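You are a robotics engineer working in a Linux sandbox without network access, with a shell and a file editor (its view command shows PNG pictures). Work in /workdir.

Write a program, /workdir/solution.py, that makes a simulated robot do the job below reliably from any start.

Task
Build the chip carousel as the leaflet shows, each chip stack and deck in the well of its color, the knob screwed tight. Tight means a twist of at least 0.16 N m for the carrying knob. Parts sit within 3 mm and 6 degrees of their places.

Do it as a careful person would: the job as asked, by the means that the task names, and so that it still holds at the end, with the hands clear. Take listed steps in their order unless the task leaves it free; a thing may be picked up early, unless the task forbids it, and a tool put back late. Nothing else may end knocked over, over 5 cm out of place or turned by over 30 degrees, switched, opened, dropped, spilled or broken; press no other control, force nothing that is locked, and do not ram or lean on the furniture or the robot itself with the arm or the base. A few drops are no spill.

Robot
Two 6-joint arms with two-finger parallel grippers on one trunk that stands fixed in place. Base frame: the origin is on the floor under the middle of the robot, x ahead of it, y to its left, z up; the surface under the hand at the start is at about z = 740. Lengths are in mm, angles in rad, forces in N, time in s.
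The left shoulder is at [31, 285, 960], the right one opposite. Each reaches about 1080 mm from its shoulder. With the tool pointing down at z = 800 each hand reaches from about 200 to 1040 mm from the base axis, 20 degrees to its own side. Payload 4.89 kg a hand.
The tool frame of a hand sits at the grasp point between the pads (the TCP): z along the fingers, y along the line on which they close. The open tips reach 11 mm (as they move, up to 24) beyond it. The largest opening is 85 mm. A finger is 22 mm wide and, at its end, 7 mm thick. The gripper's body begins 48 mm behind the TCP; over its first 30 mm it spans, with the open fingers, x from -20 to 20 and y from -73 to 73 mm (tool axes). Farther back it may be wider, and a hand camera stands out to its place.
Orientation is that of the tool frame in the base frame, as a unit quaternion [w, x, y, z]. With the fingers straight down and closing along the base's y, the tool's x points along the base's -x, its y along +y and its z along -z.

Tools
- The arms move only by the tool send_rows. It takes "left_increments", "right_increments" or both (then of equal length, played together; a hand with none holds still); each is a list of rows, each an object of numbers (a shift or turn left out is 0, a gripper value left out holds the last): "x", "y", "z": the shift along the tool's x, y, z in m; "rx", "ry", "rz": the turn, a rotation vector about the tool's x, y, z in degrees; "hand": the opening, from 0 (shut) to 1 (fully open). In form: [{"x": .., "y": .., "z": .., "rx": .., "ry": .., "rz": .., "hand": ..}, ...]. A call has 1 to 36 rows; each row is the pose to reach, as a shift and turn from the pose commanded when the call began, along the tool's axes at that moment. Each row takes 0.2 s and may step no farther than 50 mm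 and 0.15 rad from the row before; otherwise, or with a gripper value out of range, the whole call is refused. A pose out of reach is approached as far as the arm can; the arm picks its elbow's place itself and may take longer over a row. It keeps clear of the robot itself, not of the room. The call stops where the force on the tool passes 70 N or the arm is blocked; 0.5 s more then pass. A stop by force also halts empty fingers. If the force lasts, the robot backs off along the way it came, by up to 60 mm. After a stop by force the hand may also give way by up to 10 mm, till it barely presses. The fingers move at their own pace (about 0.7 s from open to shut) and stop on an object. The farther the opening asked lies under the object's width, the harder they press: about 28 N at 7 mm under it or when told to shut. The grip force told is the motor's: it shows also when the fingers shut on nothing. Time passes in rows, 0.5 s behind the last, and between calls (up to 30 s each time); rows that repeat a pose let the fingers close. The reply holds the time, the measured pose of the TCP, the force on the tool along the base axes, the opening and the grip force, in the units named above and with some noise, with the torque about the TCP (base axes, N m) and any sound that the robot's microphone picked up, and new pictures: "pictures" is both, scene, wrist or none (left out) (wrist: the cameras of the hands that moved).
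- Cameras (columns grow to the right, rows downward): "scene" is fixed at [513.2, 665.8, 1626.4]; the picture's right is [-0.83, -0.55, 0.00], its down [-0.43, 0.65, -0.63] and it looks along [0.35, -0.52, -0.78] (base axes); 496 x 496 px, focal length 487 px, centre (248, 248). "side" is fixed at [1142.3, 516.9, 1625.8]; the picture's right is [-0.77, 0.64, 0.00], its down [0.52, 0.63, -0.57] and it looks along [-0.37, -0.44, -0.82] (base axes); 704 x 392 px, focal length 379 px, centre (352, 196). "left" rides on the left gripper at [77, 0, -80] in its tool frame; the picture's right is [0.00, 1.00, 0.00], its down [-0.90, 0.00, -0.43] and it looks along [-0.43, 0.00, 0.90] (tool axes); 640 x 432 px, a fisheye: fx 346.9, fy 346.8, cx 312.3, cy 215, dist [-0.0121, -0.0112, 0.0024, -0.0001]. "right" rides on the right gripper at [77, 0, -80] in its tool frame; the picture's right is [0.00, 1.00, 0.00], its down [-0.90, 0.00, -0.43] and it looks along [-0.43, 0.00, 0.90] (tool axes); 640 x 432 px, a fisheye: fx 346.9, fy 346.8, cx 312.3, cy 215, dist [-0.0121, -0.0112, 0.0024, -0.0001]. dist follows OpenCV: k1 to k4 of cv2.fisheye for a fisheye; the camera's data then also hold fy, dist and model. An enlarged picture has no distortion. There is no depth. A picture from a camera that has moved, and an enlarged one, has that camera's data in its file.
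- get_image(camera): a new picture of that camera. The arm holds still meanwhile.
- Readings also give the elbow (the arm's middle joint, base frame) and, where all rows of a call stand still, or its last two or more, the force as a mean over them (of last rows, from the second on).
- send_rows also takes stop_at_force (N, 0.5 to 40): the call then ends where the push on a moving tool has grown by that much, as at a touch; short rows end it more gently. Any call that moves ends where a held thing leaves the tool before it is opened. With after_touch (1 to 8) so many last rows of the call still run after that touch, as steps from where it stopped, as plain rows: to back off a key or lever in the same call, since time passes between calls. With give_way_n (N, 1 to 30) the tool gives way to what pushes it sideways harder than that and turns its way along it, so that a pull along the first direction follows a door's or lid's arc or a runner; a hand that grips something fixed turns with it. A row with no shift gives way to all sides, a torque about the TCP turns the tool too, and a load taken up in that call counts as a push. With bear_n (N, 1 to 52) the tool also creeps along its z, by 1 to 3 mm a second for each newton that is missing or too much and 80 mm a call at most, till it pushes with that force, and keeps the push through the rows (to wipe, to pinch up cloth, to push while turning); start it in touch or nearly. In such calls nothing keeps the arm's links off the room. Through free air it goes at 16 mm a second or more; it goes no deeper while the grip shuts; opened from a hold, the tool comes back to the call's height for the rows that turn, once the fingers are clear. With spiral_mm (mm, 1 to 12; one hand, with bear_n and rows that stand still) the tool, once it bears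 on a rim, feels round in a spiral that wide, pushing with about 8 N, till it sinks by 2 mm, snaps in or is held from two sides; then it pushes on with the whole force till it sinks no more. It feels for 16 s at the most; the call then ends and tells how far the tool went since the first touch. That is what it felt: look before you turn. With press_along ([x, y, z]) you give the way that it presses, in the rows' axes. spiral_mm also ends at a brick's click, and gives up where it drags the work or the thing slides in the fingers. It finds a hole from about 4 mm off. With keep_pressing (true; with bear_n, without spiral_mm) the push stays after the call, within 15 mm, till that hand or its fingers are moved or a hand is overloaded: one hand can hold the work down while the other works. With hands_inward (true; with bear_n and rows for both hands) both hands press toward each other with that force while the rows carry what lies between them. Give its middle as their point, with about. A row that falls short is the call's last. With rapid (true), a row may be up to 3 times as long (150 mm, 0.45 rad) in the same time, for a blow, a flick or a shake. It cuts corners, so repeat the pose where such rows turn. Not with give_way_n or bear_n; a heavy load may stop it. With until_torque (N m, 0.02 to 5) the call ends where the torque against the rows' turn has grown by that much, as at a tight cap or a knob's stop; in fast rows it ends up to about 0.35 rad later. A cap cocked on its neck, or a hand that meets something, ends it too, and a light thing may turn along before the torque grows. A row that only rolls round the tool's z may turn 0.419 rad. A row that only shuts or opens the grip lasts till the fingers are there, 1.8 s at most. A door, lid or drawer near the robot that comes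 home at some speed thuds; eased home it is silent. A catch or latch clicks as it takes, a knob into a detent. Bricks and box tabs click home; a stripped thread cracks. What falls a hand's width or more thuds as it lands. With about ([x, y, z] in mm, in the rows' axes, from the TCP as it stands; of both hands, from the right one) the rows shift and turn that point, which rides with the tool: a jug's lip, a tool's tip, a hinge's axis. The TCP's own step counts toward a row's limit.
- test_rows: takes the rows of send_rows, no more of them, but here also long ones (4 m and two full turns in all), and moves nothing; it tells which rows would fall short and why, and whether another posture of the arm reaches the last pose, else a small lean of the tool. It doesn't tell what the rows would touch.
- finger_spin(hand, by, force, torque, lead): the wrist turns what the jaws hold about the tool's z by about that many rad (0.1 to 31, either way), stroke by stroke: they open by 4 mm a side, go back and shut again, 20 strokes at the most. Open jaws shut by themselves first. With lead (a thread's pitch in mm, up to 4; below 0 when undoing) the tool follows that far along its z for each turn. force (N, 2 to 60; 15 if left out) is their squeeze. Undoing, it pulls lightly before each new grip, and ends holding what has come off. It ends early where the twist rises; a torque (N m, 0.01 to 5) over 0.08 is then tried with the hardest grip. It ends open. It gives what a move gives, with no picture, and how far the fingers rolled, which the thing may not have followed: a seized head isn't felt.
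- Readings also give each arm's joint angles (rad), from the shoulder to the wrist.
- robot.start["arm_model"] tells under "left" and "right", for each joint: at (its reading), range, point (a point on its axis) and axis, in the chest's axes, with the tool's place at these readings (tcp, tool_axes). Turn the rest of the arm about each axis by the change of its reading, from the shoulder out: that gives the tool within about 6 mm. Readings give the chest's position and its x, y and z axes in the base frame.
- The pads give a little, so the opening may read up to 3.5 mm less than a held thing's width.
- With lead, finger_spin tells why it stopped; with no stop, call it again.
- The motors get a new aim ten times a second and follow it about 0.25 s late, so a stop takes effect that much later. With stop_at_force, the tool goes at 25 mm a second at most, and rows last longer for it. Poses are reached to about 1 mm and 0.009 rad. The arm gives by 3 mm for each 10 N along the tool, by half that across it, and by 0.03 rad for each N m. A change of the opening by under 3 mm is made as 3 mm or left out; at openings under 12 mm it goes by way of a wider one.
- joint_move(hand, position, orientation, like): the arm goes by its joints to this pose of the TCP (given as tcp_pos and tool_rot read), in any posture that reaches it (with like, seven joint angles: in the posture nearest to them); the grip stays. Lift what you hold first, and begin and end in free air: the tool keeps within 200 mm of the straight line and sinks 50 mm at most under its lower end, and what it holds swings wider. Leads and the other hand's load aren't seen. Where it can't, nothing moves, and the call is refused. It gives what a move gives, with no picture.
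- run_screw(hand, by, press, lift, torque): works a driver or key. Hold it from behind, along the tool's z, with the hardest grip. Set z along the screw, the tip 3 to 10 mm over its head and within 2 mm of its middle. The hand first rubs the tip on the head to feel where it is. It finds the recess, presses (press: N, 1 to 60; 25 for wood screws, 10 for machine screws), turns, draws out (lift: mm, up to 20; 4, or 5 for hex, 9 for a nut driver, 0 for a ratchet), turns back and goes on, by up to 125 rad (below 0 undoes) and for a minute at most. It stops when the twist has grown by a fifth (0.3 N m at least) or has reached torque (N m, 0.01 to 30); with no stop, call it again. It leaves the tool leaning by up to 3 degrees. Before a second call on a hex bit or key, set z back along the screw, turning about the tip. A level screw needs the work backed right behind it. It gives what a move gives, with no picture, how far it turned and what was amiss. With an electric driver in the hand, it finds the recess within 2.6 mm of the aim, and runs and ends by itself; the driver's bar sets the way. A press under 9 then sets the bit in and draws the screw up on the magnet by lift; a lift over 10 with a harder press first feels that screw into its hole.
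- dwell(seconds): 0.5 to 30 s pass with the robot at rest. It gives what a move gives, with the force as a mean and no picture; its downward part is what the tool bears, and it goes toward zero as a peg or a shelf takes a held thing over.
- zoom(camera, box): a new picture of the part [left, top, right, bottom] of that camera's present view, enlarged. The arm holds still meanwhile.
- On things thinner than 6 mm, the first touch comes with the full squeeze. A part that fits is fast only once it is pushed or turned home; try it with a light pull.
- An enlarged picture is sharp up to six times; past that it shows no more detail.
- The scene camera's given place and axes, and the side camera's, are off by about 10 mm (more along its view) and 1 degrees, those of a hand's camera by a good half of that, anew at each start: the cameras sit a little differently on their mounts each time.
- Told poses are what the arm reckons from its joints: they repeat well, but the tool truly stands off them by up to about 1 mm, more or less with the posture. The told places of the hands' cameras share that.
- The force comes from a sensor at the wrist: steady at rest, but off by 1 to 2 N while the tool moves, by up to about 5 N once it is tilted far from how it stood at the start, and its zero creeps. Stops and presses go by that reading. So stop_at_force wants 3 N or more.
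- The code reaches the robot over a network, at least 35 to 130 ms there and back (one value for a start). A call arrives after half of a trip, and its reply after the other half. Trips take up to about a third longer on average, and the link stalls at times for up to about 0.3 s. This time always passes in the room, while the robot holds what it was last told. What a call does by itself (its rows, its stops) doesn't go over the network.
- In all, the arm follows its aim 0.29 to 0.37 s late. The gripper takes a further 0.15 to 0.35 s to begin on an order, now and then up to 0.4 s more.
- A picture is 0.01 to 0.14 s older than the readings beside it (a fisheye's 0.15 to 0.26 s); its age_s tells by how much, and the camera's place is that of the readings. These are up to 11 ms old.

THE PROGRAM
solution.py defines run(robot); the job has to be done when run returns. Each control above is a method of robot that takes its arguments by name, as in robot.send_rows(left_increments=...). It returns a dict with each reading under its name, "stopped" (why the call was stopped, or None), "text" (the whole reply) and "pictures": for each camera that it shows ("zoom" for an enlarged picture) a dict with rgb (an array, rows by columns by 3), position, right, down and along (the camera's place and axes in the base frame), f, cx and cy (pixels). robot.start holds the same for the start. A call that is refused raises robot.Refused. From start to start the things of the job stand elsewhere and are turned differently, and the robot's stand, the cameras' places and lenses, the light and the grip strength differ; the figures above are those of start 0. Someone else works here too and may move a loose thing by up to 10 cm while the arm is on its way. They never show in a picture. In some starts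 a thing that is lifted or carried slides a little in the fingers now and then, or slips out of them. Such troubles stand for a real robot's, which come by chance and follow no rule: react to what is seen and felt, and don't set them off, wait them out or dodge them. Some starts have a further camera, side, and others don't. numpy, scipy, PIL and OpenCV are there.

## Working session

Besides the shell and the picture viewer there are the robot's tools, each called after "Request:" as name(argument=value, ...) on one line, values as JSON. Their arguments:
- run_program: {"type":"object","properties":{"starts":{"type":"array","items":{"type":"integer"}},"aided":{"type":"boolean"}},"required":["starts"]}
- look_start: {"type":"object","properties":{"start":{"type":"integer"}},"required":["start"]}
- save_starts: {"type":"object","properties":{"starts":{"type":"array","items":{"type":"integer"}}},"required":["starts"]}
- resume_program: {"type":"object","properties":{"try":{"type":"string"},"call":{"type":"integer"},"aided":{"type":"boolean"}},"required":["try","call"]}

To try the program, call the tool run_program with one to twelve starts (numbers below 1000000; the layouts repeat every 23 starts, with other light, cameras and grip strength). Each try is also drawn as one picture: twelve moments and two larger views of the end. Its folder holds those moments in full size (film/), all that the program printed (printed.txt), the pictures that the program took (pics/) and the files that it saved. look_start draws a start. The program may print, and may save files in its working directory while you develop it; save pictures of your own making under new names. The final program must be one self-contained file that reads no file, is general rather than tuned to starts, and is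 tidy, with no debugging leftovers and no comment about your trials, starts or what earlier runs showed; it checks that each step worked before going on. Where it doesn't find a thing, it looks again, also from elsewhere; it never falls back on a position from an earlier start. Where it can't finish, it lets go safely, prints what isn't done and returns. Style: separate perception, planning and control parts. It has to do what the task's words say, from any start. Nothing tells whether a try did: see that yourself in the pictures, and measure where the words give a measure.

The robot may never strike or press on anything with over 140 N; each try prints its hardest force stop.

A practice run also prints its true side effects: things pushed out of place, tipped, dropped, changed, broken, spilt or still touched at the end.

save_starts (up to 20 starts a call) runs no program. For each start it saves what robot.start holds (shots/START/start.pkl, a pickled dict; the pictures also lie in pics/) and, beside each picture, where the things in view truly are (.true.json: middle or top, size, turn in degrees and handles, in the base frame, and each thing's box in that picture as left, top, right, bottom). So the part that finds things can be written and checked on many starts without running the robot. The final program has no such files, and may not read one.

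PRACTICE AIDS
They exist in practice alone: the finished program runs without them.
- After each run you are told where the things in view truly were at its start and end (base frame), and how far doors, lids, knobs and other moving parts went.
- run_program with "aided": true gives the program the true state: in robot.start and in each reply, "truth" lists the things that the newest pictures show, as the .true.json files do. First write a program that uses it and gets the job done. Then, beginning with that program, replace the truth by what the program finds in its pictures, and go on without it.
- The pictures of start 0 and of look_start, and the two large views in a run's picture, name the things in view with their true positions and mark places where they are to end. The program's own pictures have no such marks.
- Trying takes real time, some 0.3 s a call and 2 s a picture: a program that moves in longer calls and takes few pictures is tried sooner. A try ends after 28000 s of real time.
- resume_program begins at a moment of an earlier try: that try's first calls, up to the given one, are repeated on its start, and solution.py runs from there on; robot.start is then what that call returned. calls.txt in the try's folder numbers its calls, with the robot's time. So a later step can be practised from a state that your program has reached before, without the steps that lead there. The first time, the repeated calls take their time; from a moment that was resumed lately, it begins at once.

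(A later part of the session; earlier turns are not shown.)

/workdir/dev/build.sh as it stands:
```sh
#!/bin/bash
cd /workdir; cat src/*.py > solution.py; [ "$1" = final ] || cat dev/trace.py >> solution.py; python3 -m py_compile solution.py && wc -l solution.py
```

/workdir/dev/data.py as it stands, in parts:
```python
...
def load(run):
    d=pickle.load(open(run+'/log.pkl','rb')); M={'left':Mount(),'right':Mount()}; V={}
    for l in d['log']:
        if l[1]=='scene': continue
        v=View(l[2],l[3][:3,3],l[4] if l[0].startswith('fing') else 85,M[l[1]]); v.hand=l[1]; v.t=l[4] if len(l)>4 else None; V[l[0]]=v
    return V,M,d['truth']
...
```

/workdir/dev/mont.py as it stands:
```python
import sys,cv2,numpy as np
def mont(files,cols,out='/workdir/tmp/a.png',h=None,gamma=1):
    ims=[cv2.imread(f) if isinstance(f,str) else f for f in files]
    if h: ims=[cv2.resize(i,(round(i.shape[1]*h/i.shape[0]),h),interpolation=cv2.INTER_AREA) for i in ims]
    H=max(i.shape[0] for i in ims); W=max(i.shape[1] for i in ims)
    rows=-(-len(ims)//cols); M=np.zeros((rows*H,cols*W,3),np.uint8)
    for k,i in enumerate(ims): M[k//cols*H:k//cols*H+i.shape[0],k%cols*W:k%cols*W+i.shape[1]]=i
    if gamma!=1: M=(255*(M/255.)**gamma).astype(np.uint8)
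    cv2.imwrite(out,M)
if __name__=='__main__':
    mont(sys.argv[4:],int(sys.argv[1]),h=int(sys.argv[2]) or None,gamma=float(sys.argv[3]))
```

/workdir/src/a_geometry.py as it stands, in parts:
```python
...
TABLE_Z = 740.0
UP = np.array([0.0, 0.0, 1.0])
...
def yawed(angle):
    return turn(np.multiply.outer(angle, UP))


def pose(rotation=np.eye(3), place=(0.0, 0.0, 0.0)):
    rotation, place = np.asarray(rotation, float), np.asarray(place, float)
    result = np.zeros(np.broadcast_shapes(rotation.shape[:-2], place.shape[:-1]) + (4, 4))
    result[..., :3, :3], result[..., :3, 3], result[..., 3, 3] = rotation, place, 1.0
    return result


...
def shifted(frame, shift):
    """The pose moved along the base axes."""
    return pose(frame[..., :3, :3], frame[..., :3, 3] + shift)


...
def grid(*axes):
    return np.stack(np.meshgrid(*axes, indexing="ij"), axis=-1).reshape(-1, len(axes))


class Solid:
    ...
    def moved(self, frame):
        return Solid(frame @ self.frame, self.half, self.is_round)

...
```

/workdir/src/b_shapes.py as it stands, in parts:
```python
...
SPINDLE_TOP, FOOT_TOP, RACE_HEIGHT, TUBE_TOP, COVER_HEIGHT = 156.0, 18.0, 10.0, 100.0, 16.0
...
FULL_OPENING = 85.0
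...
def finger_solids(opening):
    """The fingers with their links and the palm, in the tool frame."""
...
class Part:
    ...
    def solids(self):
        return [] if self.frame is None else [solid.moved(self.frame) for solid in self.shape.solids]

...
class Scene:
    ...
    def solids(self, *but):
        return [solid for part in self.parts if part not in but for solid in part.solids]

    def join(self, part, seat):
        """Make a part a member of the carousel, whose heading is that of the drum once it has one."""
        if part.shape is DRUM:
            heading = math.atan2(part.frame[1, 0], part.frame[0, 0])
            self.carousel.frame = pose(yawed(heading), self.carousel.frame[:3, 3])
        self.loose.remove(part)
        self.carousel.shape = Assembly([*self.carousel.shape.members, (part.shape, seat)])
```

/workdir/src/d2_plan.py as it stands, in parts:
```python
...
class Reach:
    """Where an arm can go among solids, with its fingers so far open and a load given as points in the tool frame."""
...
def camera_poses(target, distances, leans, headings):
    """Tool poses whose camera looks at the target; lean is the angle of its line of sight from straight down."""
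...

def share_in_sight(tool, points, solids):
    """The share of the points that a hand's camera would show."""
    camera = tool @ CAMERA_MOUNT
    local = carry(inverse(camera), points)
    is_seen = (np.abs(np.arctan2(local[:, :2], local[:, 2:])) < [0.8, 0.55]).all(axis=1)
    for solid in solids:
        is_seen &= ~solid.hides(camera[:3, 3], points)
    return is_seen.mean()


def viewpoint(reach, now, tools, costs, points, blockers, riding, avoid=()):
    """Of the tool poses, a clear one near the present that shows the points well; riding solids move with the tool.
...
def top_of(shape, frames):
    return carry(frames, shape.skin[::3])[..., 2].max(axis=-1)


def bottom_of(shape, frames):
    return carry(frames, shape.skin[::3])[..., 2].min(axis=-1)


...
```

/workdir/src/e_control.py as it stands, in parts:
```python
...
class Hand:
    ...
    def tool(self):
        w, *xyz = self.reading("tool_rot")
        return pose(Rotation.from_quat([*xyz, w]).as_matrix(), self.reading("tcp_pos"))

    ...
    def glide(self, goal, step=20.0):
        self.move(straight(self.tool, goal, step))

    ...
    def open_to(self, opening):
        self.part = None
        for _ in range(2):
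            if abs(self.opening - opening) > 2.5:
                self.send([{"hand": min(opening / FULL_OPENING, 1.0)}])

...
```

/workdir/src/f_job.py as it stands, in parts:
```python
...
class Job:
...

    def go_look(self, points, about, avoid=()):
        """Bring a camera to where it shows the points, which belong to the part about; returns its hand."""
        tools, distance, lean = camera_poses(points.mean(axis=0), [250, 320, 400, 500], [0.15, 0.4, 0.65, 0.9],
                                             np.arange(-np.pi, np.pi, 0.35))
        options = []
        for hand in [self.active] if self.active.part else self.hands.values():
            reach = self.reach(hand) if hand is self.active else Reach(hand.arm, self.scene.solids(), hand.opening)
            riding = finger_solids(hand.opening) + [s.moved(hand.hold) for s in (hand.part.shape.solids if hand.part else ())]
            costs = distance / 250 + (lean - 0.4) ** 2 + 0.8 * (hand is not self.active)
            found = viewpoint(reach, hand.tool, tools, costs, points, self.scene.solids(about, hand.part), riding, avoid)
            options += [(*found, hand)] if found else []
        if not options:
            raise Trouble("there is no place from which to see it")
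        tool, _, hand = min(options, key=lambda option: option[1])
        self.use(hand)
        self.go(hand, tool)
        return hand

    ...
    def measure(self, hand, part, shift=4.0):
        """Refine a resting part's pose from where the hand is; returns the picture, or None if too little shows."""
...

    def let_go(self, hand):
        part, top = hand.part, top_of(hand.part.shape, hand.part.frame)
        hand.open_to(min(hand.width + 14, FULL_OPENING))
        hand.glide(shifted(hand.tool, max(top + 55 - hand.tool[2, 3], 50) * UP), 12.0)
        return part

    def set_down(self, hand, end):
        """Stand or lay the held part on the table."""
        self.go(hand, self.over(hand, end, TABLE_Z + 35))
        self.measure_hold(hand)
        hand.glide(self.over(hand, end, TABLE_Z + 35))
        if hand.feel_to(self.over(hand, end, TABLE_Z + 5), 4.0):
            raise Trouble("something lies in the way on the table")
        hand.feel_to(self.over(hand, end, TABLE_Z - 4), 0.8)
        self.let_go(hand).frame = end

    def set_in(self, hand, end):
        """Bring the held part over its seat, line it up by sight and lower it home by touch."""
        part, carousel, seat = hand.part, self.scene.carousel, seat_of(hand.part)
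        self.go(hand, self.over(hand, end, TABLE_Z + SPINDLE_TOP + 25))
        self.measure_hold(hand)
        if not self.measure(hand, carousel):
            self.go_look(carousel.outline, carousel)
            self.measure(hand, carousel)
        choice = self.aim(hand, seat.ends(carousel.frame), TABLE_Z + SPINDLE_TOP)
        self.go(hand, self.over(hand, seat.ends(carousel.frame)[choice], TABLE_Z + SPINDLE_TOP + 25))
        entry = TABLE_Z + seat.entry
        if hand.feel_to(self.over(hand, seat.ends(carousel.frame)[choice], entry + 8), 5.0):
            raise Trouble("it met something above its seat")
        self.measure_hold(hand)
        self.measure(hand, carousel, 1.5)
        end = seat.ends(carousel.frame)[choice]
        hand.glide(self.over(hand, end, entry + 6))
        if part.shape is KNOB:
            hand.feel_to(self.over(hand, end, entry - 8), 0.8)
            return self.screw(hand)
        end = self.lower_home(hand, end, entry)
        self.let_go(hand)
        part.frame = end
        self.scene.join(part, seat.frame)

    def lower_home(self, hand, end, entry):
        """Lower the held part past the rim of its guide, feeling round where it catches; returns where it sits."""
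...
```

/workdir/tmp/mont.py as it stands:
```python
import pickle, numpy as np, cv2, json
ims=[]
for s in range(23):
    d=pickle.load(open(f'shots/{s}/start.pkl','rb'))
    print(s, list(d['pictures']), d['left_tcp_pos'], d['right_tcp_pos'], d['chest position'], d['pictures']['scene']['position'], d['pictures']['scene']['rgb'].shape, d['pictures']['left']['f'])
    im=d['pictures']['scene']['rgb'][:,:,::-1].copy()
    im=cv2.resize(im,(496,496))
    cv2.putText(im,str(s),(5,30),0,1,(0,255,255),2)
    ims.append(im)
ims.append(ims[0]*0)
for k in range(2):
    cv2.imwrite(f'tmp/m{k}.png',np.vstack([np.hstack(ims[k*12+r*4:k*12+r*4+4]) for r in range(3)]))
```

```bash
cd /workdir && sed -n '/^SET_IN/,$p' runs/009_start0/trace.txt | cut -c1-170 | head -75; grep -B8 -A6 "slipped" runs/009_start24/trace.txt | cut -c1-250|head -30; python3 dev/mont.py 3 560 1 runs/009_start0/fit0{07,08,09,10,11,12}.jpg
```

```text
SET_IN left 
  53 t132.4 l send_r n13  at[799.7 103.  945.3] w53.9 F[-0.5  0.7  1. ] T[-5.  4.  9.] 
  FIT#3 measure_hold RACE s0.76 c107 at[805.3 100.1 926.2] d[ 0.4  0.4 -0. ] r[-0.1 -0.   0. ] ERR[ 0.3  0.1 -0.8] tilt0/0.2
  FIT#4 measure ASM s0.90 c129 at[805.6 100.3 817.5] d[ 0.6  0.8 -0.4] r[0. 0. 0.] ERR[ 0.6  0.3 -0.5] tilt0/0.0
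  56 t134.6 l send_r n6 {'stop_at_force': 4.0} at[799.7 103.  928.2] w53.9 F[-0.5  0.3  1.6] T[ 2.  9. 12.] 
  FIT#5 measure_hold RACE s0.80 c107 at[805.6 100.2 909.1] d[ 0.1 -0.1 -0.1] r[ 0. -0. -0.] ERR[ 0.6  0.2 -0.9] tilt0/0.4
  FIT#6 measure ASM s0.92 c128 at[805.5 100.3 817.2] d[-0.1  0.  -0.2] r[0. 0. 0.] ERR[ 0.5  0.3 -0.8] tilt0/0.0
  59 t136.3 l send_r n3  at[800.  102.9 926.3] w53.9 F[-1.4  0.5  1.5] T[-1. -3. 14.] 
  60 t140.5 l send_r n17 {'stop_at_force': 4.0} at[799.5 103.3 912.5] w53.9 F[-0.5  1.1  0.3] T[-12.  -2.   6.] 
  61 t148.0 l send_r n34 {'stop_at_force': 4.0} at[799.9 103.1 785.9] w53.9 F[-0.9  0.3  1.6] T[ 3.  4. 14.] 
  62 t150.8 l send_r n12 {'stop_at_force': 4.0} at[799.7 103.1 781.7] w53.9 F[-1.3 -0.3  2.5] T[ 7. -4. 19.] stopped in row 11 (left hand): the force on the tool changed 
  63 t152.5 l send_r n1  at[799.7 103.1 781.7] w68.0 F[-1.5 -0.1  2. ] T[ 7. -2. 20.] 
  64 t154.7 l send_r n7  at[800.  103.  831.8] w68.0 F[-1.2  0.9  0.8] T[-10. -11.   7.] 
INSTALL drum
NEXT_TRANSFER drum   
   -> left final=True cost0.2 w22 g(0, 0, 87) tilt0/0 to[805.5 100.3 767.2] 0.2s
PICK left drum left
  65 t156.4 l send_r n1  at[800.  103.  831.8] w38.1 F[-1.   1.   0.8] T[-11.  -7.   6.] 
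!! pick the left arm has no clear way
BACK_OFF
  66 t159.2 l send_r n9  at[799.7 103.  881.1] w38.1 F[0.1 0.1 1.1] T[0. 8. 8.] 
NEXT_TRANSFER drum   
   -> left final=True cost0.2 w22 g(0, 0, 87) tilt0/0 to[805.5 100.3 767.2] 0.2s
PICK left drum left
!! pick the left arm has no clear way
BACK_OFF
  67 t162.2 l send_r n9  at[799.5 102.9 931.4] w38.1 F[-0.8  0.4  0.9] T[-4. -4. 10.] 
NEXT_TRANSFER drum   
   -> left final=True cost0.2 w22 g(0, 0, 87) tilt0/0 to[805.5 100.3 767.2] 0.2s
PICK left drum left
  68 t166.1 l send_r n15  at[706.4 412.1 895.2] w38.1 F[-0.7 -0.1  0.4] T[ -1. -10.   1.] 
  FIT#7 measure DRUM s0.82 c853 at[708.9 412.5 789.5] d[ 2.7  0.8 -0.5] r[ 0.   0.  -1.3] ERR[-0.1  0.5 -0.5] tilt0/0.0
  70 t167.8 l send_r n3  at[709.3 412.4 894.4] w38.1 F[-0.7 -0.1  0.3] T[-1. -9.  0.] 
  71 t171.8 l send_r n16 {'stop_at_force': 4.0} at[709.4 412.2 840.2] w38.1 F[-0.3 -0.2  0. ] T[ 3. -4.  1.] 
  FIT#8 measure DRUM s0.80 c704 at[708.9 412.4 789.5] d[ 0.  -0.1 -0. ] r[ 0.  0. -0.] ERR[-0.1  0.4 -0.5] tilt0/0.0
  73 t173.6 l send_r n4 {'stop_at_force': 4.0} at[708.7 412.6 837.7] w38.1 F[-0.5  0.   1.1] T[ 0. -7.  0.] 
  74 t175.7 l send_r n1  at[708.7 412.6 837.8] w20.5 F[-0.1  0.2  1.2] T[9. 5. 5.] 
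  75 t176.6 l send_r n1  at[708.6 412.6 837.8] w20.5 F[-0.1  0.3  1.3] T[ 0. 11. -1.] 
  76 t178.8 l send_r n7  at[708.6 412.6 894.2] w20.5 F[-0.1  0.  -3.7] T[-1. -2. -2.] 
SET_IN left 
  77 t182.8 l send_r n16  at[ 805.1  100.5 1019. ] w20.5 F[ 0.2  0.5 -2.4] T[-8.  4.  0.] 
  FIT#9 measure_hold DRUM s0.77 c673 at[805.  101.  970.6] d[-0.2  0.6 -0.1] r[-0.1  0.   0.1] ERR[-0.   1.  -0.4] tilt0/0.2
  FIT#10 measure ASM s0.00 c0 at[805.5 100.3 817.2] d[0. 0. 0.] r[0. 0. 0.] ERR[ 0.5  0.3 -0.8] tilt0/0.0
!! set_in there is no place from which to see it
BACK_OFF
  80 t184.7 l send_r n3  at[ 805.1  100.6 1019.1] w20.5 F[ 0.1  0.5 -2.4] T[-7.  4.  0.] 
SET_DOWN left 
  81 t189.1 l send_r n18  at[710.4 404.4 874. ] w20.5 F[-0.3  0.  -1.8] T[-1. -4.  1.] 
  FIT#11 measure_hold DRUM s0.79 c673 at[710.3 404.9 825.6] d[-0.  0.  0.] r[-0. -0. -0.] ERR[-0.7  0.9 -0.4] tilt0/0.2
  83 t190.7 l send_r n3  at[709.7 403.9 874.1] w20.5 F[ 0.4  0.1 -1.6] T[-1.  7.  1.] 
  84 t193.5 l send_r n10 {'stop_at_force': 4.0} at[709.8 403.8 842.3] w20.5 F[ 0.2  0.1 -1.9] T[-2.  3.  0.] 
  85 t196.1 l send_r n12 {'stop_at_force': 4.0} at[710.  404.  837.8] w20.5 F[ 0.4  0.3 -1.1] T[-18.  10.   3.] stopped in row 10 (left hand): the force on the tool chang
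  86 t197.5 l send_r n1  at[710.  404.  837.8] w35.2 F[0.4 0.2 0.7] T[-4.  6.  2.] 
  87 t199.7 l send_r n7  at[709.7 403.9 894.7] w35.2 F[-0.1 -0.5 -0.3] T[ 7.  0. -2.] 
NEXT_TRANSFER drum   
   -> left final=True cost0.2 w22 g(0, 0, 87) tilt0/0 to[805.5 100.3 767.2] 0.2s
PICK left drum left
  88 t201.5 l send_r n1  at[709.7 403.8 894.7] w38.1 F[-0.3 -0.2 -0.7] T[ 3. -4. -1.] 
  FIT#12 measure DRUM s0.82 c850 at[710.  404.3 789.4] d[ 0.2 -0.3 -0.1] r[0.  0.  0.1] ERR[ 0.   0.3 -0.6] tilt0/0.0
  90 t204.4 l send_r n9  at[710.3 404.  894. ] w38.1 F[-0.3  0.4 -0.2] T[-7. -4.  0.] 
  91 t208.3 l send_r n16 {'stop_at_force': 4.0} at[709.9 404.6 839.7] w38.1 F[-0.1  1.1  0.7] T[-17.  -1.   1.] 
  FIT#13 measure DRUM s0.80 c713 at[709.7 404.3 789.4] d[-0.3  0.  -0.1] r[ 0.  0. -0.] ERR[-0.3  0.3 -0.6] tilt0/0.0
  93 t210.2 l send_r n4 {'stop_at_force': 4.0} at[709.2 404.  837.6] w38.1 F[0.2 1.6 0.6] T[-24.   3.   0.] 
  94 t211.7 l send_r n1  at[709.2 404.  837.6] w21.6 F[0.5 1.5 1.2] T[-17.  10.  -6.] 
  95 t212.7 l send_r n1  at[709.2 403.9 837.6] w21.6 F[0.2 1.6 1.3] T[-19.   9.   6.] 
  96 t214.8 l send_r n7  at[709.2 404.2 894.2] w21.6 F[-0.8  0.3 -3.7] T[ -5. -10.  -2.] 
SET_IN left 
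  97 t218.9 l send_r n16  at[ 804.2  100.3 1020.5] w21.6 F[-0.3  0.1 -2. ] T[-3. -1. -1.] 
  FIT#14 measure_hold DRUM s0.79 c633 at[805.1 100.6 972.2] d[ 0.3  0.3 -0.1] r[-0.1 -0.2 -0.2] ERR[ 0.1  0.6 -0.8] tilt0/0.3
  FIT#15 measure ASM s0.00 c0 at[805.5 100.3 817.2] d[0. 0. 0.] r[0. 0. 0.] ERR[ 0.5  0.3 -0.8] tilt0/0.0
!! set_in there is no place from which to see it
BACK_OFF
  100 t220.8 l send_r n3  at[ 804.2  100.4 1020.5] w21.6 F[-0.5  0.4 -2.2] T[-6. -4. -1.] 
SET_DOWN left 
  101 t225.2 l send_r n18  at[710.7 403.8 872.4] w21.6 F[-0.2 -0.2 -1.8] T[ 1. -2.  1.] 
  FIT#31 measure DRUM s0.81 c853 at[661.7 429.  789.3] d[0.1 0.4 0.3] r[ 0.   0.  -0.2] ERR[-0.3 -0.  -0.7] tilt0/0.0
  150 t316.3 l send_r n10  at[661.8 428.3 894.1] w36.8 F[0.5 0.5 0.3] T[-7.  8.  1.] 
  151 t320.2 l send_r n16 {'stop_at_force': 4.0} at[662.  429.3 839.9] w36.8 F[0.5 0.2 0.8] T[-5. 10.  1.] 
  FIT#32 measure DRUM s0.79 c708 at[661.9 428.6 789.1] d[ 0.2 -0.4 -0.1] r[0. 0. 0.] ERR[-0.1 -0.4 -0.9] tilt0/0.0
  153 t321.8 l send_r n4 {'stop_at_force': 4.0} at[662.1 429.2 837.9] w36.8 F[0.5 0.2 0.8] T[-5.  6.  1.] 
  154 t323.1 l send_r n1  at[661.4 428.7 838.1] w21.6 F[0.7 0.3 0.7] T[ 8.  6. -4.] 
  155 t324.0 l send_r n1  at[661.4 428.7 838.1] w21.6 F[0.5 0.5 1. ] T[ 5. 13. -3.] 
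  156 t325.6 l send_r n7  at[661.4 428.9 894.3] w12.8 F[0.7 0.3 0.2] T[-4. 11. -1.] stopped in row 7 (left hand): the held thing left the tool; the commanded pose is now the measured one
!! pick it slipped out of the fingers
BACK_OFF
  157 t328.1 l send_r n9  at[661.4 428.8 944.3] w12.8 F[0.9 0.8 0.3] T[-12.  13.  -2.] 
  158 t329.9 l send_r n5  at[647.3 428.3 916.3] w12.8 F[1.1 0.2 0.4] T[-3. 17.  0.] 
NEXT_TRANSFER drum   
   -> left final=True cost0.2 w22 g(0, 0, 87) tilt0/0 to[705.5  48.8 766.9] 0.1s
PICK left drum left
```

```bash
cd /workdir && python3 - <<'EOF'
p='src/d2_plan.py'; s=open(p).read()
old=s[s.index('def share_in_sight('):s.index('def share_in_sight(')+1]
s=s.replace('''def share_in_sight(''','''def sidelong_poses(now, target):
    """Tool poses round a point that lean as the present one does, for a look past a load."""
    offsets = grid(np.arange(-330, 331, 55), np.arange(-330, 331, 55), [0, 60]) + [*target[:2], now[2, 3]]
    return pose((yawed(np.array([-0.8, 0.0, 0.8])) @ now[:3, :3])[:, None], offsets).reshape(-1, 4, 4)


def share_in_sight(''')
open(p,'w').write(s)

p='src/f_job.py'; s=open(p).read()
old=s[s.index('    def go_look('):s.index('        if not options:')]
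new='''    def go_look(self, points, about, avoid=()):
        """Bring a camera to where it shows the points, which belong to the part about; returns its hand."""
        target, options = points.mean(axis=0), []
        for hand in [self.active] if self.active.part else self.hands.values():
            riding = finger_solids(hand.opening)
            if hand.part:
                riding += [solid.moved(hand.hold) for solid in hand.part.shape.solids]
                tools = sidelong_poses(hand.tool, target)
                costs = np.linalg.norm(tools[:, :3, 3] - target, axis=1) / 250
            else:
                tools, distance, lean = camera_poses(target, [250, 320, 400, 500], [0.15, 0.4, 0.65, 0.9],
                                                     np.arange(-np.pi, np.pi, 0.35))
                costs = distance / 250 + (lean - 0.4) ** 2 + 0.8 * (hand is not self.active)
            reach = self.reach(hand) if hand is self.active else Reach(hand.arm, self.scene.solids(), hand.opening)
            found = viewpoint(reach, hand.tool, tools, costs, points, self.scene.solids(about, hand.part), riding, avoid)
            options += [(*found, hand)] if found else []
'''
s=s.replace(old,new)
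old=s[s.index('    def let_go('):s.index('    def set_down(')]
new='''    def let_go(self, hand, clear=0.0):
        """Open the fingers and go straight up, past the part's top and at least as far as would lift it to a height."""
        part = hand.part
        rise = max(top_of(part.shape, part.frame) + 55 - hand.tool[2, 3], clear - bottom_of(part.shape, part.frame), 50)
        hand.open_to(min(hand.width + 14, FULL_OPENING))
        hand.glide(shifted(hand.tool, rise * UP), 12.0)
        return part

'''
s=s.replace(old,new)
s=s.replace('''        end = self.lower_home(hand, end, entry)
        self.let_go(hand)
        part.frame = end
        self.scene.join(part, seat.frame)
''','''        end = self.lower_home(hand, end, entry)
        self.let_go(hand, TABLE_Z + SPINDLE_TOP + 25).frame = end
        self.scene.join(part, seat.frame)
        self.measure(hand, carousel, 1.5)
''')
open(p,'w').write(s)
EOF
dev/build.sh
```

```text
1762 solution.py
```

Request:
run_program(starts=[0,24], aided=true)

```text
start 0: the program ran to its end; ended at 1130 s after 533 calls; force stops 0; side effects: none; picture: runs/010_start0/film.png
truly, at the start (base frame, mm): carousel foot middle [805.0, 100.0, 818.0], turned -90.0 degrees; ball race middle [591.0, 155.0, 745.0], turned 1.0 degrees; chip stack middle [602.0, -98.0, 760.0], turned 26.0 degrees; chip stack middle [633.0, 2.0, 760.0], turned 173.0 degrees; chip stack middle [726.0, -221.0, 760.0], turned -70.0 degrees; chip stack middle [668.0, 127.0, 760.0], turned -154.0 degrees; chip stack middle [749.0, -97.0, 760.0], turned 146.0 degrees; chip stack middle [930.0, -158.0, 760.0], turned -159.0 degrees; card deck middle [912.0, -56.0, 785.0], turned 61.0 degrees; card deck middle [932.0, -282.0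, 785.0], turned -145.0 degrees; chip drum middle [709.0, 412.0, 790.0], turned 149.0 degrees; deck cover middle [936.0, 280.0, 748.0], turned -77.0 degrees; carrying knob middle [954.0, 123.0, 753.0], turned -128.0 degrees
truly, at the end (base frame, mm): carousel foot middle [805.0, 100.0, 818.0], turned -90.0 degrees; ball race middle [806.0, 100.0, 763.0], turned -14.0 degrees; chip stack middle [767.0, 163.0, 815.0], turned 151.0 degrees; chip stack middle [732.0, 98.0, 815.0], turned 165.0 degrees; chip stack middle [770.0, 36.0, 815.0], turned -105.0 degrees; chip stack middle [844.0, 36.0, 815.0], turned -9.0 degrees; chip stack middle [880.0, 101.0, 815.0], turned 166.0 degrees; chip stack middle [842.0, 166.0, 815.0], turned 46.0 degrees; card deck middle [830.0, 116.0, 819.0], turned 121.0 degrees; card deck middle [780.0, 85.0, 819.0], turned -59.0 degrees; chip drum middle [805.0, 100.0, 818.0], turned 121.0 degrees; deck cover middle [805.0, 100.0, 876.0], turned -92.0 degrees; carrying knob middle [954.0, 123.0, 753.0], turned -128.0 degrees
blue deck: the fingers shut to 62 mm instead of 59 mm
blue deck: the fingers shut to 62 mm instead of 59 mm
blue deck: the blue deck isn't where it was
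blue deck: something lies in the way on the table
Stopped: found no way to set in the knob
Not done: knob
calls 533 cpu 77

start 24: the program ran to its end; ended at 1025 s after 467 calls; force stops 0; side effects: none; picture: runs/010_start24/film.png
truly, at the start (base frame, mm): carousel foot middle [705.0, 50.0, 818.0], turned -90.0 degrees; ball race middle [587.0, 228.0, 745.0], turned 169.0 degrees; chip stack middle [512.0, 30.0, 760.0], turned -14.0 degrees; chip stack middle [866.0, 51.0, 760.0], turned 169.0 degrees; chip stack middle [840.0, -277.0, 760.0], turned 117.0 degrees; chip stack middle [870.0, -117.0, 760.0], turned 44.0 degrees; chip stack middle [650.0, -184.0, 760.0], turned -9.0 degrees; chip stack middle [531.0, -215.0, 760.0], turned -127.0 degrees; card deck middle [580.0, -108.0, 785.0], turned -3.0 degrees; card deck middle [681.0, -273.0, 785.0], turned 52.0 degrees; chip drum middle [665.0, 436.0, 790.0], turned 35.0 degrees; deck cover middle [838.0, 218.0, 748.0], turned -94.0 degrees; carrying knob middle [671.0, 193.0, 753.0], turned 170.0 degrees
truly, at the end (base frame, mm): carousel foot middle [705.0, 50.0, 818.0], turned -90.0 degrees; ball race middle [706.0, 49.0, 763.0], turned 158.0 degrees; chip stack middle [780.0, 43.0, 815.0], turned 161.0 degrees; chip stack middle [747.0, 112.0, 815.0], turned -150.0 degrees; chip stack middle [674.0, 116.0, 815.0], turned -29.0 degrees; chip stack middle [632.0, 56.0, 815.0], turned -153.0 degrees; chip stack middle [664.0, -10.0, 815.0], turned 69.0 degrees; chip stack middle [738.0, -18.0, 815.0], turned -169.0 degrees; card deck middle [703.0, 21.0, 819.0], turned -5.0 degrees; card deck middle [708.0, 78.0, 819.0], turned -4.0 degrees; chip drum middle [705.0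, 50.0, 818.0], turned -4.0 degrees; deck cover middle [706.0, 50.0, 876.0], turned -110.0 degrees; carrying knob middle [705.0, 50.0, 902.0], turned -129.0 degrees
cover: the cover isn't where it was
The carousel is built and its knob is tight.
calls 467 cpu 68
```

```bash
cd /workdir; sed -n '/^INSTALL cover/,$p' runs/010_start24/trace.txt | cut -c1-330; echo ======; sed -n '/^INSTALL blue deck/,/^INSTALL red deck/p' runs/010_start0/trace.txt | cut -c1-200 | head -70
```

```text
INSTALL cover
NEXT_TRANSFER cover   
   -> left final=True cost0.0 w32 g(0, 0, 10) tilt0/0 to[704.   49.5 867.7] 0.5s
PICK left cover left
  415 t873.5 l send_r n1  at[ 736.4  -16.7 1000.7] w48.4 F[-0.2 -0.1 -0.5] T[ 1. -1. -2.] 
  416 t876.4 l send_r n11  at[842.2 216.9 819.5] w48.4 F[-0.3 -0.8  0.1] T[10. -5.  0.] 
  FIT#102 measure COVER s0.91 c282 at[837.4 217.2 747.4] d[-3.4 -0.2 -0.5] r[0. 0. 0.] ERR[-0.6 -0.8 -0.6] tilt0/0.0
  418 t877.9 l send_r n3  at[837.3 217.3 818.8] w48.4 F[-0.2 -0.5  0.2] T[ 6. -1.  1.] 
  419 t881.5 l send_r n15 {'stop_at_force': 4.0} at[837.4 217.5 771.4] w48.4 F[-0.1 -0.6 -0.1] T[7. 0. 1.] 
  FIT#103 measure COVER s0.03 c226 at[840.2 218.6 747.5] d[2.7 1.4 0.1] r[0. 0. 0.] ERR[-24.8 -84.4  -0.5] tilt0/0.0
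!! pick the cover isn't where it was
BACK_OFF
  421 t884.2 l send_r n9  at[837.4 216.4 820.6] w48.4 F[-0.5 -0.3 -0.3] T[ 1. -6. -1.] 
  422 t885.9 l send_r n5  at[822.5 217.3 916.4] w48.4 F[-0.3 -0.4 -0.3] T[ 6. -5. -1.] 
NEXT_TRANSFER cover   
   -> left final=True cost0.0 w32 g(0, 0, 10) tilt0/0 to[704.   49.5 867.7] 0.3s
PICK left cover left
  424 t888.5 l send_r n6  at[863.7 303.6 819.1] w48.4 F[ 0.2 -0.2 -0.1] T[1. 3. 0.] 
  FIT#104 measure COVER s0.91 c277 at[864.4 302.2 747.5] d[ 0.9 -0.4 -0.4] r[0. 0. 0.] ERR[-0.6 -0.8 -0.5] tilt0/0.0
  426 t889.9 l send_r n3  at[864.4 301.9 818.4] w48.4 F[-0.3 -0.2 -0.2] T[ 2. -4.  1.] 
  427 t893.4 l send_r n14 {'stop_at_force': 4.0} at[864.4 301.6 770.7] w48.4 F[-0.4 -0.3 -0.1] T[ 4. -6.  1.] 
  FIT#105 measure COVER s0.86 c236 at[864.6 301.9 747.5] d[ 0.2 -0.3  0.1] r[0. 0. 0.] ERR[-0.4 -1.1 -0.5] tilt0/0.0
  429 t895.0 l send_r n4 {'stop_at_force': 4.0} at[864.7 301.8 768.5] w48.4 F[-0.4 -0.3  0. ] T[ 2. -5.  1.] 
  430 t897.1 l send_r n1  at[864.7 301.7 768.6] w29.6 F[-0.3 -0.2  0. ] T[-1. -6.  2.] 
  431 t898.0 l send_r n1  at[864.7 301.7 768.6] w29.6 F[-0.6 -0.4 -0.1] T[ 3. -9.  2.] 
  432 t900.1 l send_r n7  at[864.4 301.9 818.5] w29.6 F[-0.1 -0.2 -1.1] T[ 2. -1. -1.] 
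SET_IN left 
  433 t904.2 l send_r n17  at[705.4  49.2 950.6] w29.6 F[-0.2 -0.3 -0.6] T[ 3. -2.  1.] 
  FIT#106 measure_hold COVER s0.88 c203 at[704.7  48.6 929.2] d[-0.7 -0.6 -0.3] r[-0.  -0.2  0. ] ERR[-0.3 -0.4 -0.8] tilt0/0.4
  FIT#107 measure ASM s0.64 c485 at[704.6  49.6 817.2] d[ 0.5  0.1 -0.5] r[0.  0.  0.1] ERR[-0.4 -0.4 -0.8] tilt0/0.0
  436 t906.6 l send_r n6 {'stop_at_force': 4.0} at[705.1  50.2 933.3] w29.6 F[-0.3 -0.5 -0.6] T[ 5. -4.  1.] 
  FIT#108 measure_hold COVER s0.87 c203 at[704.2  49.5 912. ] d[-0. -0.  0.] r[ 0.  0. -0.] ERR[-0.8 -0.5 -1. ] tilt0/0.2
  FIT#109 measure ASM s0.66 c474 at[704.8  49.5 817.2] d[ 0.2 -0.1 -0. ] r[0. 0. 0.] ERR[-0.2 -0.5 -0.8] tilt0/0.0
  439 t908.3 l send_r n3  at[706.2  50.4 931.1] w29.6 F[-0.5 -0.5 -0.9] T[ 6. -6.  1.] 
  440 t912.2 l send_r n16 {'stop_at_force': 4.0} at[705.4  50.2 917.3] w29.6 F[ 0.  -0.4 -0.8] T[5. 0. 1.] 
  441 t914.1 l send_r n6 {'stop_at_force': 4.0} at[705.5  49.8 901.9] w29.6 F[-0.4 -0.5 -1. ] T[ 6. -5.  2.] 
  442 t916.9 l send_r n13 {'stop_at_force': 4.0} at[706.1  50.  896.8] w29.6 F[-0.6 -0.5  0. ] T[ 2. -6.  1.] stopped in row 11 (left hand): the force on the tool changed by as much as was asked; the commanded pose now lies on the row's line, as far along as the tool got
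  443 t918.2 l send_r n1  at[706.1  50.  896.7] w44.0 F[-0.4 -0.4 -0.3] T[ 5. -5.  1.] 
  444 t920.2 l send_r n7  at[705.9  50.  950.2] w44.0 F[-0.5 -0.4 -0.3] T[ 5. -6. -2.] 
  FIT#110 measure ASM s0.63 c935 at[705.2  49.4 817.5] d[ 0.4 -0.1  0.3] r[ 0.   0.  -0.1] ERR[ 0.2 -0.6 -0.5] tilt0/0.0
INSTALL knob
NEXT_TRANSFER knob   
   -> left final=True cost0.3 w32 g(0, 0, 14) tilt0/0 to[705.1  49.4 883.5] 0.1s
PICK left knob left
  446 t922.1 l send_r n1  at[705.9  50.  950.1] w48.0 F[-0.4 -0.4 -0.1] T[ 5. -4. -2.] 
  447 t925.0 l send_r n11  at[673.7 190.9 821.4] w48.0 F[-0.7 -0.1 -0.1] T[ 0. -9.  0.] 
  FIT#111 measure KNOB s0.75 c70 at[670.5 193.2 752.9] d[-4.1  2.4 -0.1] r[0. 0. 0.] ERR[-0.5  0.2 -0.1] tilt0/0.0
  449 t926.4 l send_r n3  at[670.7 193.1 821.6] w48.0 F[-0.3 -0.4  0. ] T[ 5. -3.  0.] 
  450 t930.3 l send_r n16 {'stop_at_force': 4.0} at[670.4 193.3 768.7] w48.0 F[-0.4 -0.4 -0.2] T[ 4. -4.  1.] 
  FIT#112 measure KNOB s0.82 c72 at[670.4 193.2 752.8] d[-0.1 -0.  -0.1] r[0. 0. 0.] ERR[-0.6  0.2 -0.2] tilt0/0.0
  452 t931.9 l send_r n4 {'stop_at_force': 4.0} at[669.5 193.2 765.9] w48.0 F[-0.6 -0.3 -0.3] T[ 3. -7.  1.] 
  453 t934.0 l send_r n1  at[669.6 193.2 766. ] w31.6 F[-0.5 -0.6 -0.4] T[ 7. -5.  2.] 
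  454 t934.9 l send_r n1  at[669.6 193.2 766. ] w31.6 F[-0.3 -0.4 -0.3] T[ 5. -1.  1.] 
  455 t937.0 l send_r n7  at[669.3 193.5 820.2] w31.6 F[-0.4 -0.2 -1.6] T[ 2. -4. -2.] 
SET_IN left 
  456 t939.9 l send_r n11  at[705.4  49.  946.6] w31.6 F[ 0.   0.  -1.1] T[-3.  2. -1.] 
  FIT#113 measure_hold KNOB s0.86 c58 at[705.7  48.3 933. ] d[-0.2 -0.5 -0.4] r[ 0.1 -0.  -0. ] ERR[-0.3 -0.7 -1. ] tilt0/0.4
  FIT#114 measure ASM s0.63 c846 at[705.2  49.3 817.5] d[ 0.  -0.1 -0. ] r[ 0.  0. -0.] ERR[ 0.2 -0.7 -0.5] tilt0/0.0
  459 t941.7 l send_r n3  at[704.6  50.9 947.9] w31.6 F[-0.3 -0.1 -1.6] T[ 1. -2. -1.] 
  460 t943.6 l send_r n6 {'stop_at_force': 4.0} at[705.1  50.3 930.8] w31.6 F[-0.7 -0.4 -1.2] T[ 4. -9. -1.] 
  FIT#115 measure_hold KNOB s0.87 c58 at[705.4  49.4 917.1] d[ 0.  -0.  -0.1] r[-0.   0.1 -0. ] ERR[-0.6 -0.6 -0.9] tilt0/0.4
  FIT#116 measure ASM s0.63 c838 at[704.9  49.5 817.4] d[-0.3  0.2 -0.2] r[0. 0. 0.] ERR[-0.1 -0.5 -0.6] tilt0/0.0
  463 t945.5 l send_r n3  at[705.5  50.2 928.6] w31.6 F[-0.4 -0.2 -1.4] T[ 2. -5.  0.] 
  464 t949.0 l send_r n20 {'stop_at_force': 4.0} at[704.4  50.4 918.6] w31.6 F[-1.3  0.2 -0.8] T[ 4. -3.  0.] stopped in row 15 (left hand): the force on the tool changed by as much as was asked; the commanded pose now lies on the row's line, as far along as the tool got
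SCREW left
  465 t1016.0 l finger n0 {'hand': 'left', 'by': 31, 'torque': 0.25, 'lead': 1.25} at[705.3  50.  914.5] w47.2 F[-0.3 -0.2 -0.3] T[ 0. -4. -1.] 
    TEXT fingers rolled: 18.326 | strokes: 7
  466 t1018.1 l send_r n7  at[705.5  49.8 973.3] w47.2 F[-0.4 -0.4 -0.7] T[ 4. -4. -2.] 
  467 t1024.8 l send_r n30  at[ 450.8  501.3 1077.5] w47.2 F[-0.2 -0.7  0.1] T[10. -2. -1.] 
======
INSTALL blue deck
NEXT_TRANSFER blue deck   
   -> right final=True cost1.3 w58.6 g(0, 0, 31) tilt10/10 to[779.1  85.5 819. ] 0.0s
PICK right blue deck right
  93 t224.7 l send_r n22  at[ 450.5  499.3 1081.1] w35.2 F[0.2 0.6 0.6] T[-8.  3.  1.] 
  94 t226.1 r send_r n1  at[ 450.4 -499.9 1079.2] w75.2 F[-0.1 -0.1 -0.1] T[2. 0. 0.] 
  95 t231.2 r send_r n22  at[ 938.1 -286.3  885. ] w75.2 F[ 0.  -0.3 -0.1] T[ 5. -2.  3.] 
  FIT#16 measure DECK s0.44 c95 at[ 941.6 -288.   783.7] d[ 2.1 -1.7 -1.6] r[0.  0.  0.9] ERR[ 9.6 -6.  -1.3] tilt0/0.0
  97 t232.8 r send_r n3  at[ 941.2 -287.2  884.3] w75.2 F[-0.1  0.   0. ] T[ 2. -2.  1.] 
  98 t237.2 r send_r n18 {'stop_at_force': 4.0} at[ 941.2 -287.4  822.3] w75.2 F[0.  0.  0.3] T[1. 1. 1.] 
  FIT#17 measure DECK s0.57 c80 at[ 940.8 -287.6  782.2] d[-0.9  0.3 -1.6] r[ 0.  0. -3.] ERR[ 8.8 -5.6 -2.8] tilt0/0.0
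  100 t239.1 r send_r n5 {'stop_at_force': 4.0} at[ 939.9 -287.2  818.5] w75.2 F[-0.1  0.1 -0.1] T[ 0. -2.  2.] 
  101 t240.7 r send_r n1  at[ 939.9 -287.3  818.6] w61.6 F[-0.2 -0.3  0.4] T[2. 0. 1.] 
  102 t241.6 r send_r n1  at[ 939.9 -287.3  818.6] w61.6 F[-0.2 -0.2  0.2] T[2. 0. 2.] 
!! pick the fingers shut to 62 mm instead of 59 mm
BACK_OFF
  103 t244.2 r send_r n9  at[ 939.8 -287.4  867.9] w61.6 F[ 0.2  0.  -0.9] T[ 0.  1. -1.] 
NEXT_TRANSFER blue deck   
   -> right final=True cost1.3 w58.6 g(0, 0, 31) tilt10/10 to[779.1  85.5 819. ] 0.1s
PICK right blue deck right
  104 t245.7 r send_r n1  at[ 939.9 -287.4  868. ] w74.4 F[ 0.1 -0.1 -0.4] T[2. 0. 0.] 
  105 t247.1 r send_r n3  at[ 939.9 -287.6  882.9] w74.4 F[ 0.1 -0.1 -0.4] T[ 2. -1.  0.] 
  FIT#18 measure DECK s0.42 c96 at[ 934.7 -286.3  781.2] d[-6.   1.3 -1. ] r[ 0.   0.  -6.7] ERR[ 5.7 -5.3 -4.8] tilt0/0.0
  107 t248.8 r send_r n4  at[ 933.8 -285.5  881.1] w74.4 F[ 0.3 -0.2 -0.3] T[5. 3. 0.] 
  108 t253.1 r send_r n18 {'stop_at_force': 4.0} at[ 933.9 -285.1  819.2] w74.4 F[-0.1 -0.1  0.1] T[ 4. -2.  4.] 
  FIT#19 measure DECK s0.67 c76 at[ 934.8 -288.7  780.4] d[ 0.  -2.3 -0.8] r[0.  0.  2.8] ERR[ 5.8 -7.7 -4.6] tilt0/0.0
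  110 t254.8 r send_r n4 {'stop_at_force': 4.0} at[ 934.3 -288.2  817. ] w74.4 F[ 0.  -0.1 -0.2] T[2. 0. 3.] 
  111 t256.2 r send_r n1  at[ 934.3 -288.1  817.3] w61.6 F[0.1 0.4 0.4] T[-2.  3.  2.] 
  112 t257.1 r send_r n1  at[ 934.3 -288.1  817.3] w61.6 F[0.  0.3 0.5] T[ 1. -3.  2.] 
!! pick the fingers shut to 62 mm instead of 59 mm
BACK_OFF
  113 t259.7 r send_r n9  at[ 934.2 -288.3  866.8] w61.6 F[ 0.2 -0.2 -1.3] T[ 2.  1. -1.] 
NEXT_TRANSFER blue deck   
   -> right final=True cost1.3 w58.6 g(0, 0, 31) tilt10/10 to[779.1  85.5 819. ] 0.0s
PICK right blue deck right
  114 t261.1 r send_r n1  at[ 934.2 -288.3  866.8] w74.4 F[ 0.3 -0.3 -0.3] T[ 6.  2. -1.] 
  115 t262.5 r send_r n3  at[ 934.1 -288.3  880.4] w74.4 F[ 0.   0.  -0.7] T[ 1. -2. -1.] 
  FIT#20 measure DECK s0.18 c86 at[ 937.6 -279.1  780.4] d[2.8 9.5 0.1] r[0.  0.  0.1] ERR[-51.4 -46.1  11.4] tilt90/0.0
!! pick the blue deck isn't where it was
BACK_OFF
  117 t265.2 r send_r n9  at[ 934.2 -288.2  930.8] w74.4 F[-0.3  0.  -0.3] T[ 3. -5.  0.] 
  118 t266.7 r send_r n3  at[ 922.9 -279.7  916.8] w74.4 F[ 0.1 -0.2  0.2] T[6. 2. 1.] 
NEXT_TRANSFER blue deck   
   -> right final=False cost3.9 w18 g(0, 0, 31) tilt40/50 to[755.3 313.7 785.3] 0.2s
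PICK right blue deck right
  120 t268.7 r send_r n1  at[ 922.8 -279.6  916.8] w34.3 F[ 0.  -0.4 -0.2] T[7. 0. 1.] 
  121 t273.5 r send_r n20  at[ 957.  -256.2  853.1] w34.3 F[0.7 1.2 1. ] T[-7. 14. -5.] 
  FIT#21 measure DECK s0.78 c50 at[ 980.6 -238.4  773.3] d[-5.9 -4.8  3.9] r[ 0.  -0.  -0.3] ERR[-8.4 -5.4  4.3] tilt90/90.0
  123 t275.0 r send_r n3  at[ 949.6 -260.8  857.5] w34.3 F[1.1 1.6 0.2] T[-8. 14. -8.] 
  124 t280.0 r send_r n21 {'stop_at_force': 4.0} at[ 949.9 -260.8  783.8] w34.3 F[0.7 1.1 1.1] T[-8. 16. -4.] 
  FIT#22 measure DECK s0.84 c51 at[ 980.  -238.2  772.4] d[-0.7  0.2 -0.9] r[-0.  -0.  -0.1] ERR[-9.  -5.2  3.4] tilt90/90.0
  126 t281.7 r send_r n4 {'stop_at_force': 4.0} at[ 949.9 -260.7  780.2] w34.3 F[0.5 1.3 1.1] T[-9. 13. -9.] 
  127 t283.3 r send_r n1  at[ 949.9 -260.6  780.2] w19.1 F[0.7 1.8 1.3] T[-4. 12. -6.] 
  128 t284.2 r send_r n1  at[ 949.9 -260.6  780.2] w18.7 F[0.6 1.5 1.1] T[-10.  14.  -8.] 
  129 t286.8 r send_r n9  at[ 949.8 -260.6  856.2] w18.7 F[ 0.8  1.3 -0.5] T[-8. 15. -8.] 
SET_DOWN right 
  130 t294.8 r send_r n36  at[751.3 309.5 855.1] w18.7 F[1.2 1.5 0.5] T[-11.  20.  -2.] 
  FIT#23 measure_hold DECK s0.85 c48 at[757.9 314.4 817.6] d[ 1.1 -0.4  0. ] r[ 0.5  0.  -0.1] ERR[-0.1 -1.6 11.6] tilt180/0.1
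  132 t296.3 r send_r n3  at[749.3 309.  857.7] w18.7 F[0.9 1.7 0.3] T[-12.  19.  -9.] 
  133 t298.7 r send_r n10 {'stop_at_force': 4.0} at[748.6 308.7 834.3] w18.7 F[1.3 2.1 2.5] T[-7.  9. -7.] stopped in row 9 (right hand): the force on the tool changed by as much as was asked; the com
!! set_down something lies in the way on the table
BACK_OFF
  134 t301.3 r send_r n9  at[748.5 308.7 884.2] w18.7 F[1.  1.9 0.1] T[-13.  17. -10.] 
SET_DOWN right 
  135 t308.9 r send_r n33  at[615.6 298.  811.9] w18.7 F[ 0.9 -0.5 -0.7] T[14. 11.  5.] 
  FIT#24 measure_hold DECK s0.85 c48 at[650.3 284.  803.9] d[-0.1  0.1  0.1] r[-0.1 -0.5  0.1] ERR[-8.7  5.   2.9] tilt90/90.5
  137 t310.4 r send_r n3  at[615.9 297.9 812.8] w18.7 F[ 0.5 -0.6 -0.7] T[15.  7.  7.] 
  138 t313.1 r send_r n10 {'stop_at_force': 4.0} at[615.4 297.3 782.4] w18.7 F[ 0.7 -0.5 -0.3] T[15. 13.  5.] 
  139 t315.2 r send_r n13 {'stop_at_force': 4.0} at[615.7 297.3 780.4] w18.7 F[ 0.2 -0.5  0.9] T[4. 0. 2.] stopped in row 7 (right hand): the force on the tool changed by as much as was asked; the com
  140 t316.6 r send_r n1  at[615.7 297.3 780.4] w33.2 F[ 0.7 -0.4  0.3] T[11.  8.  4.] 
```

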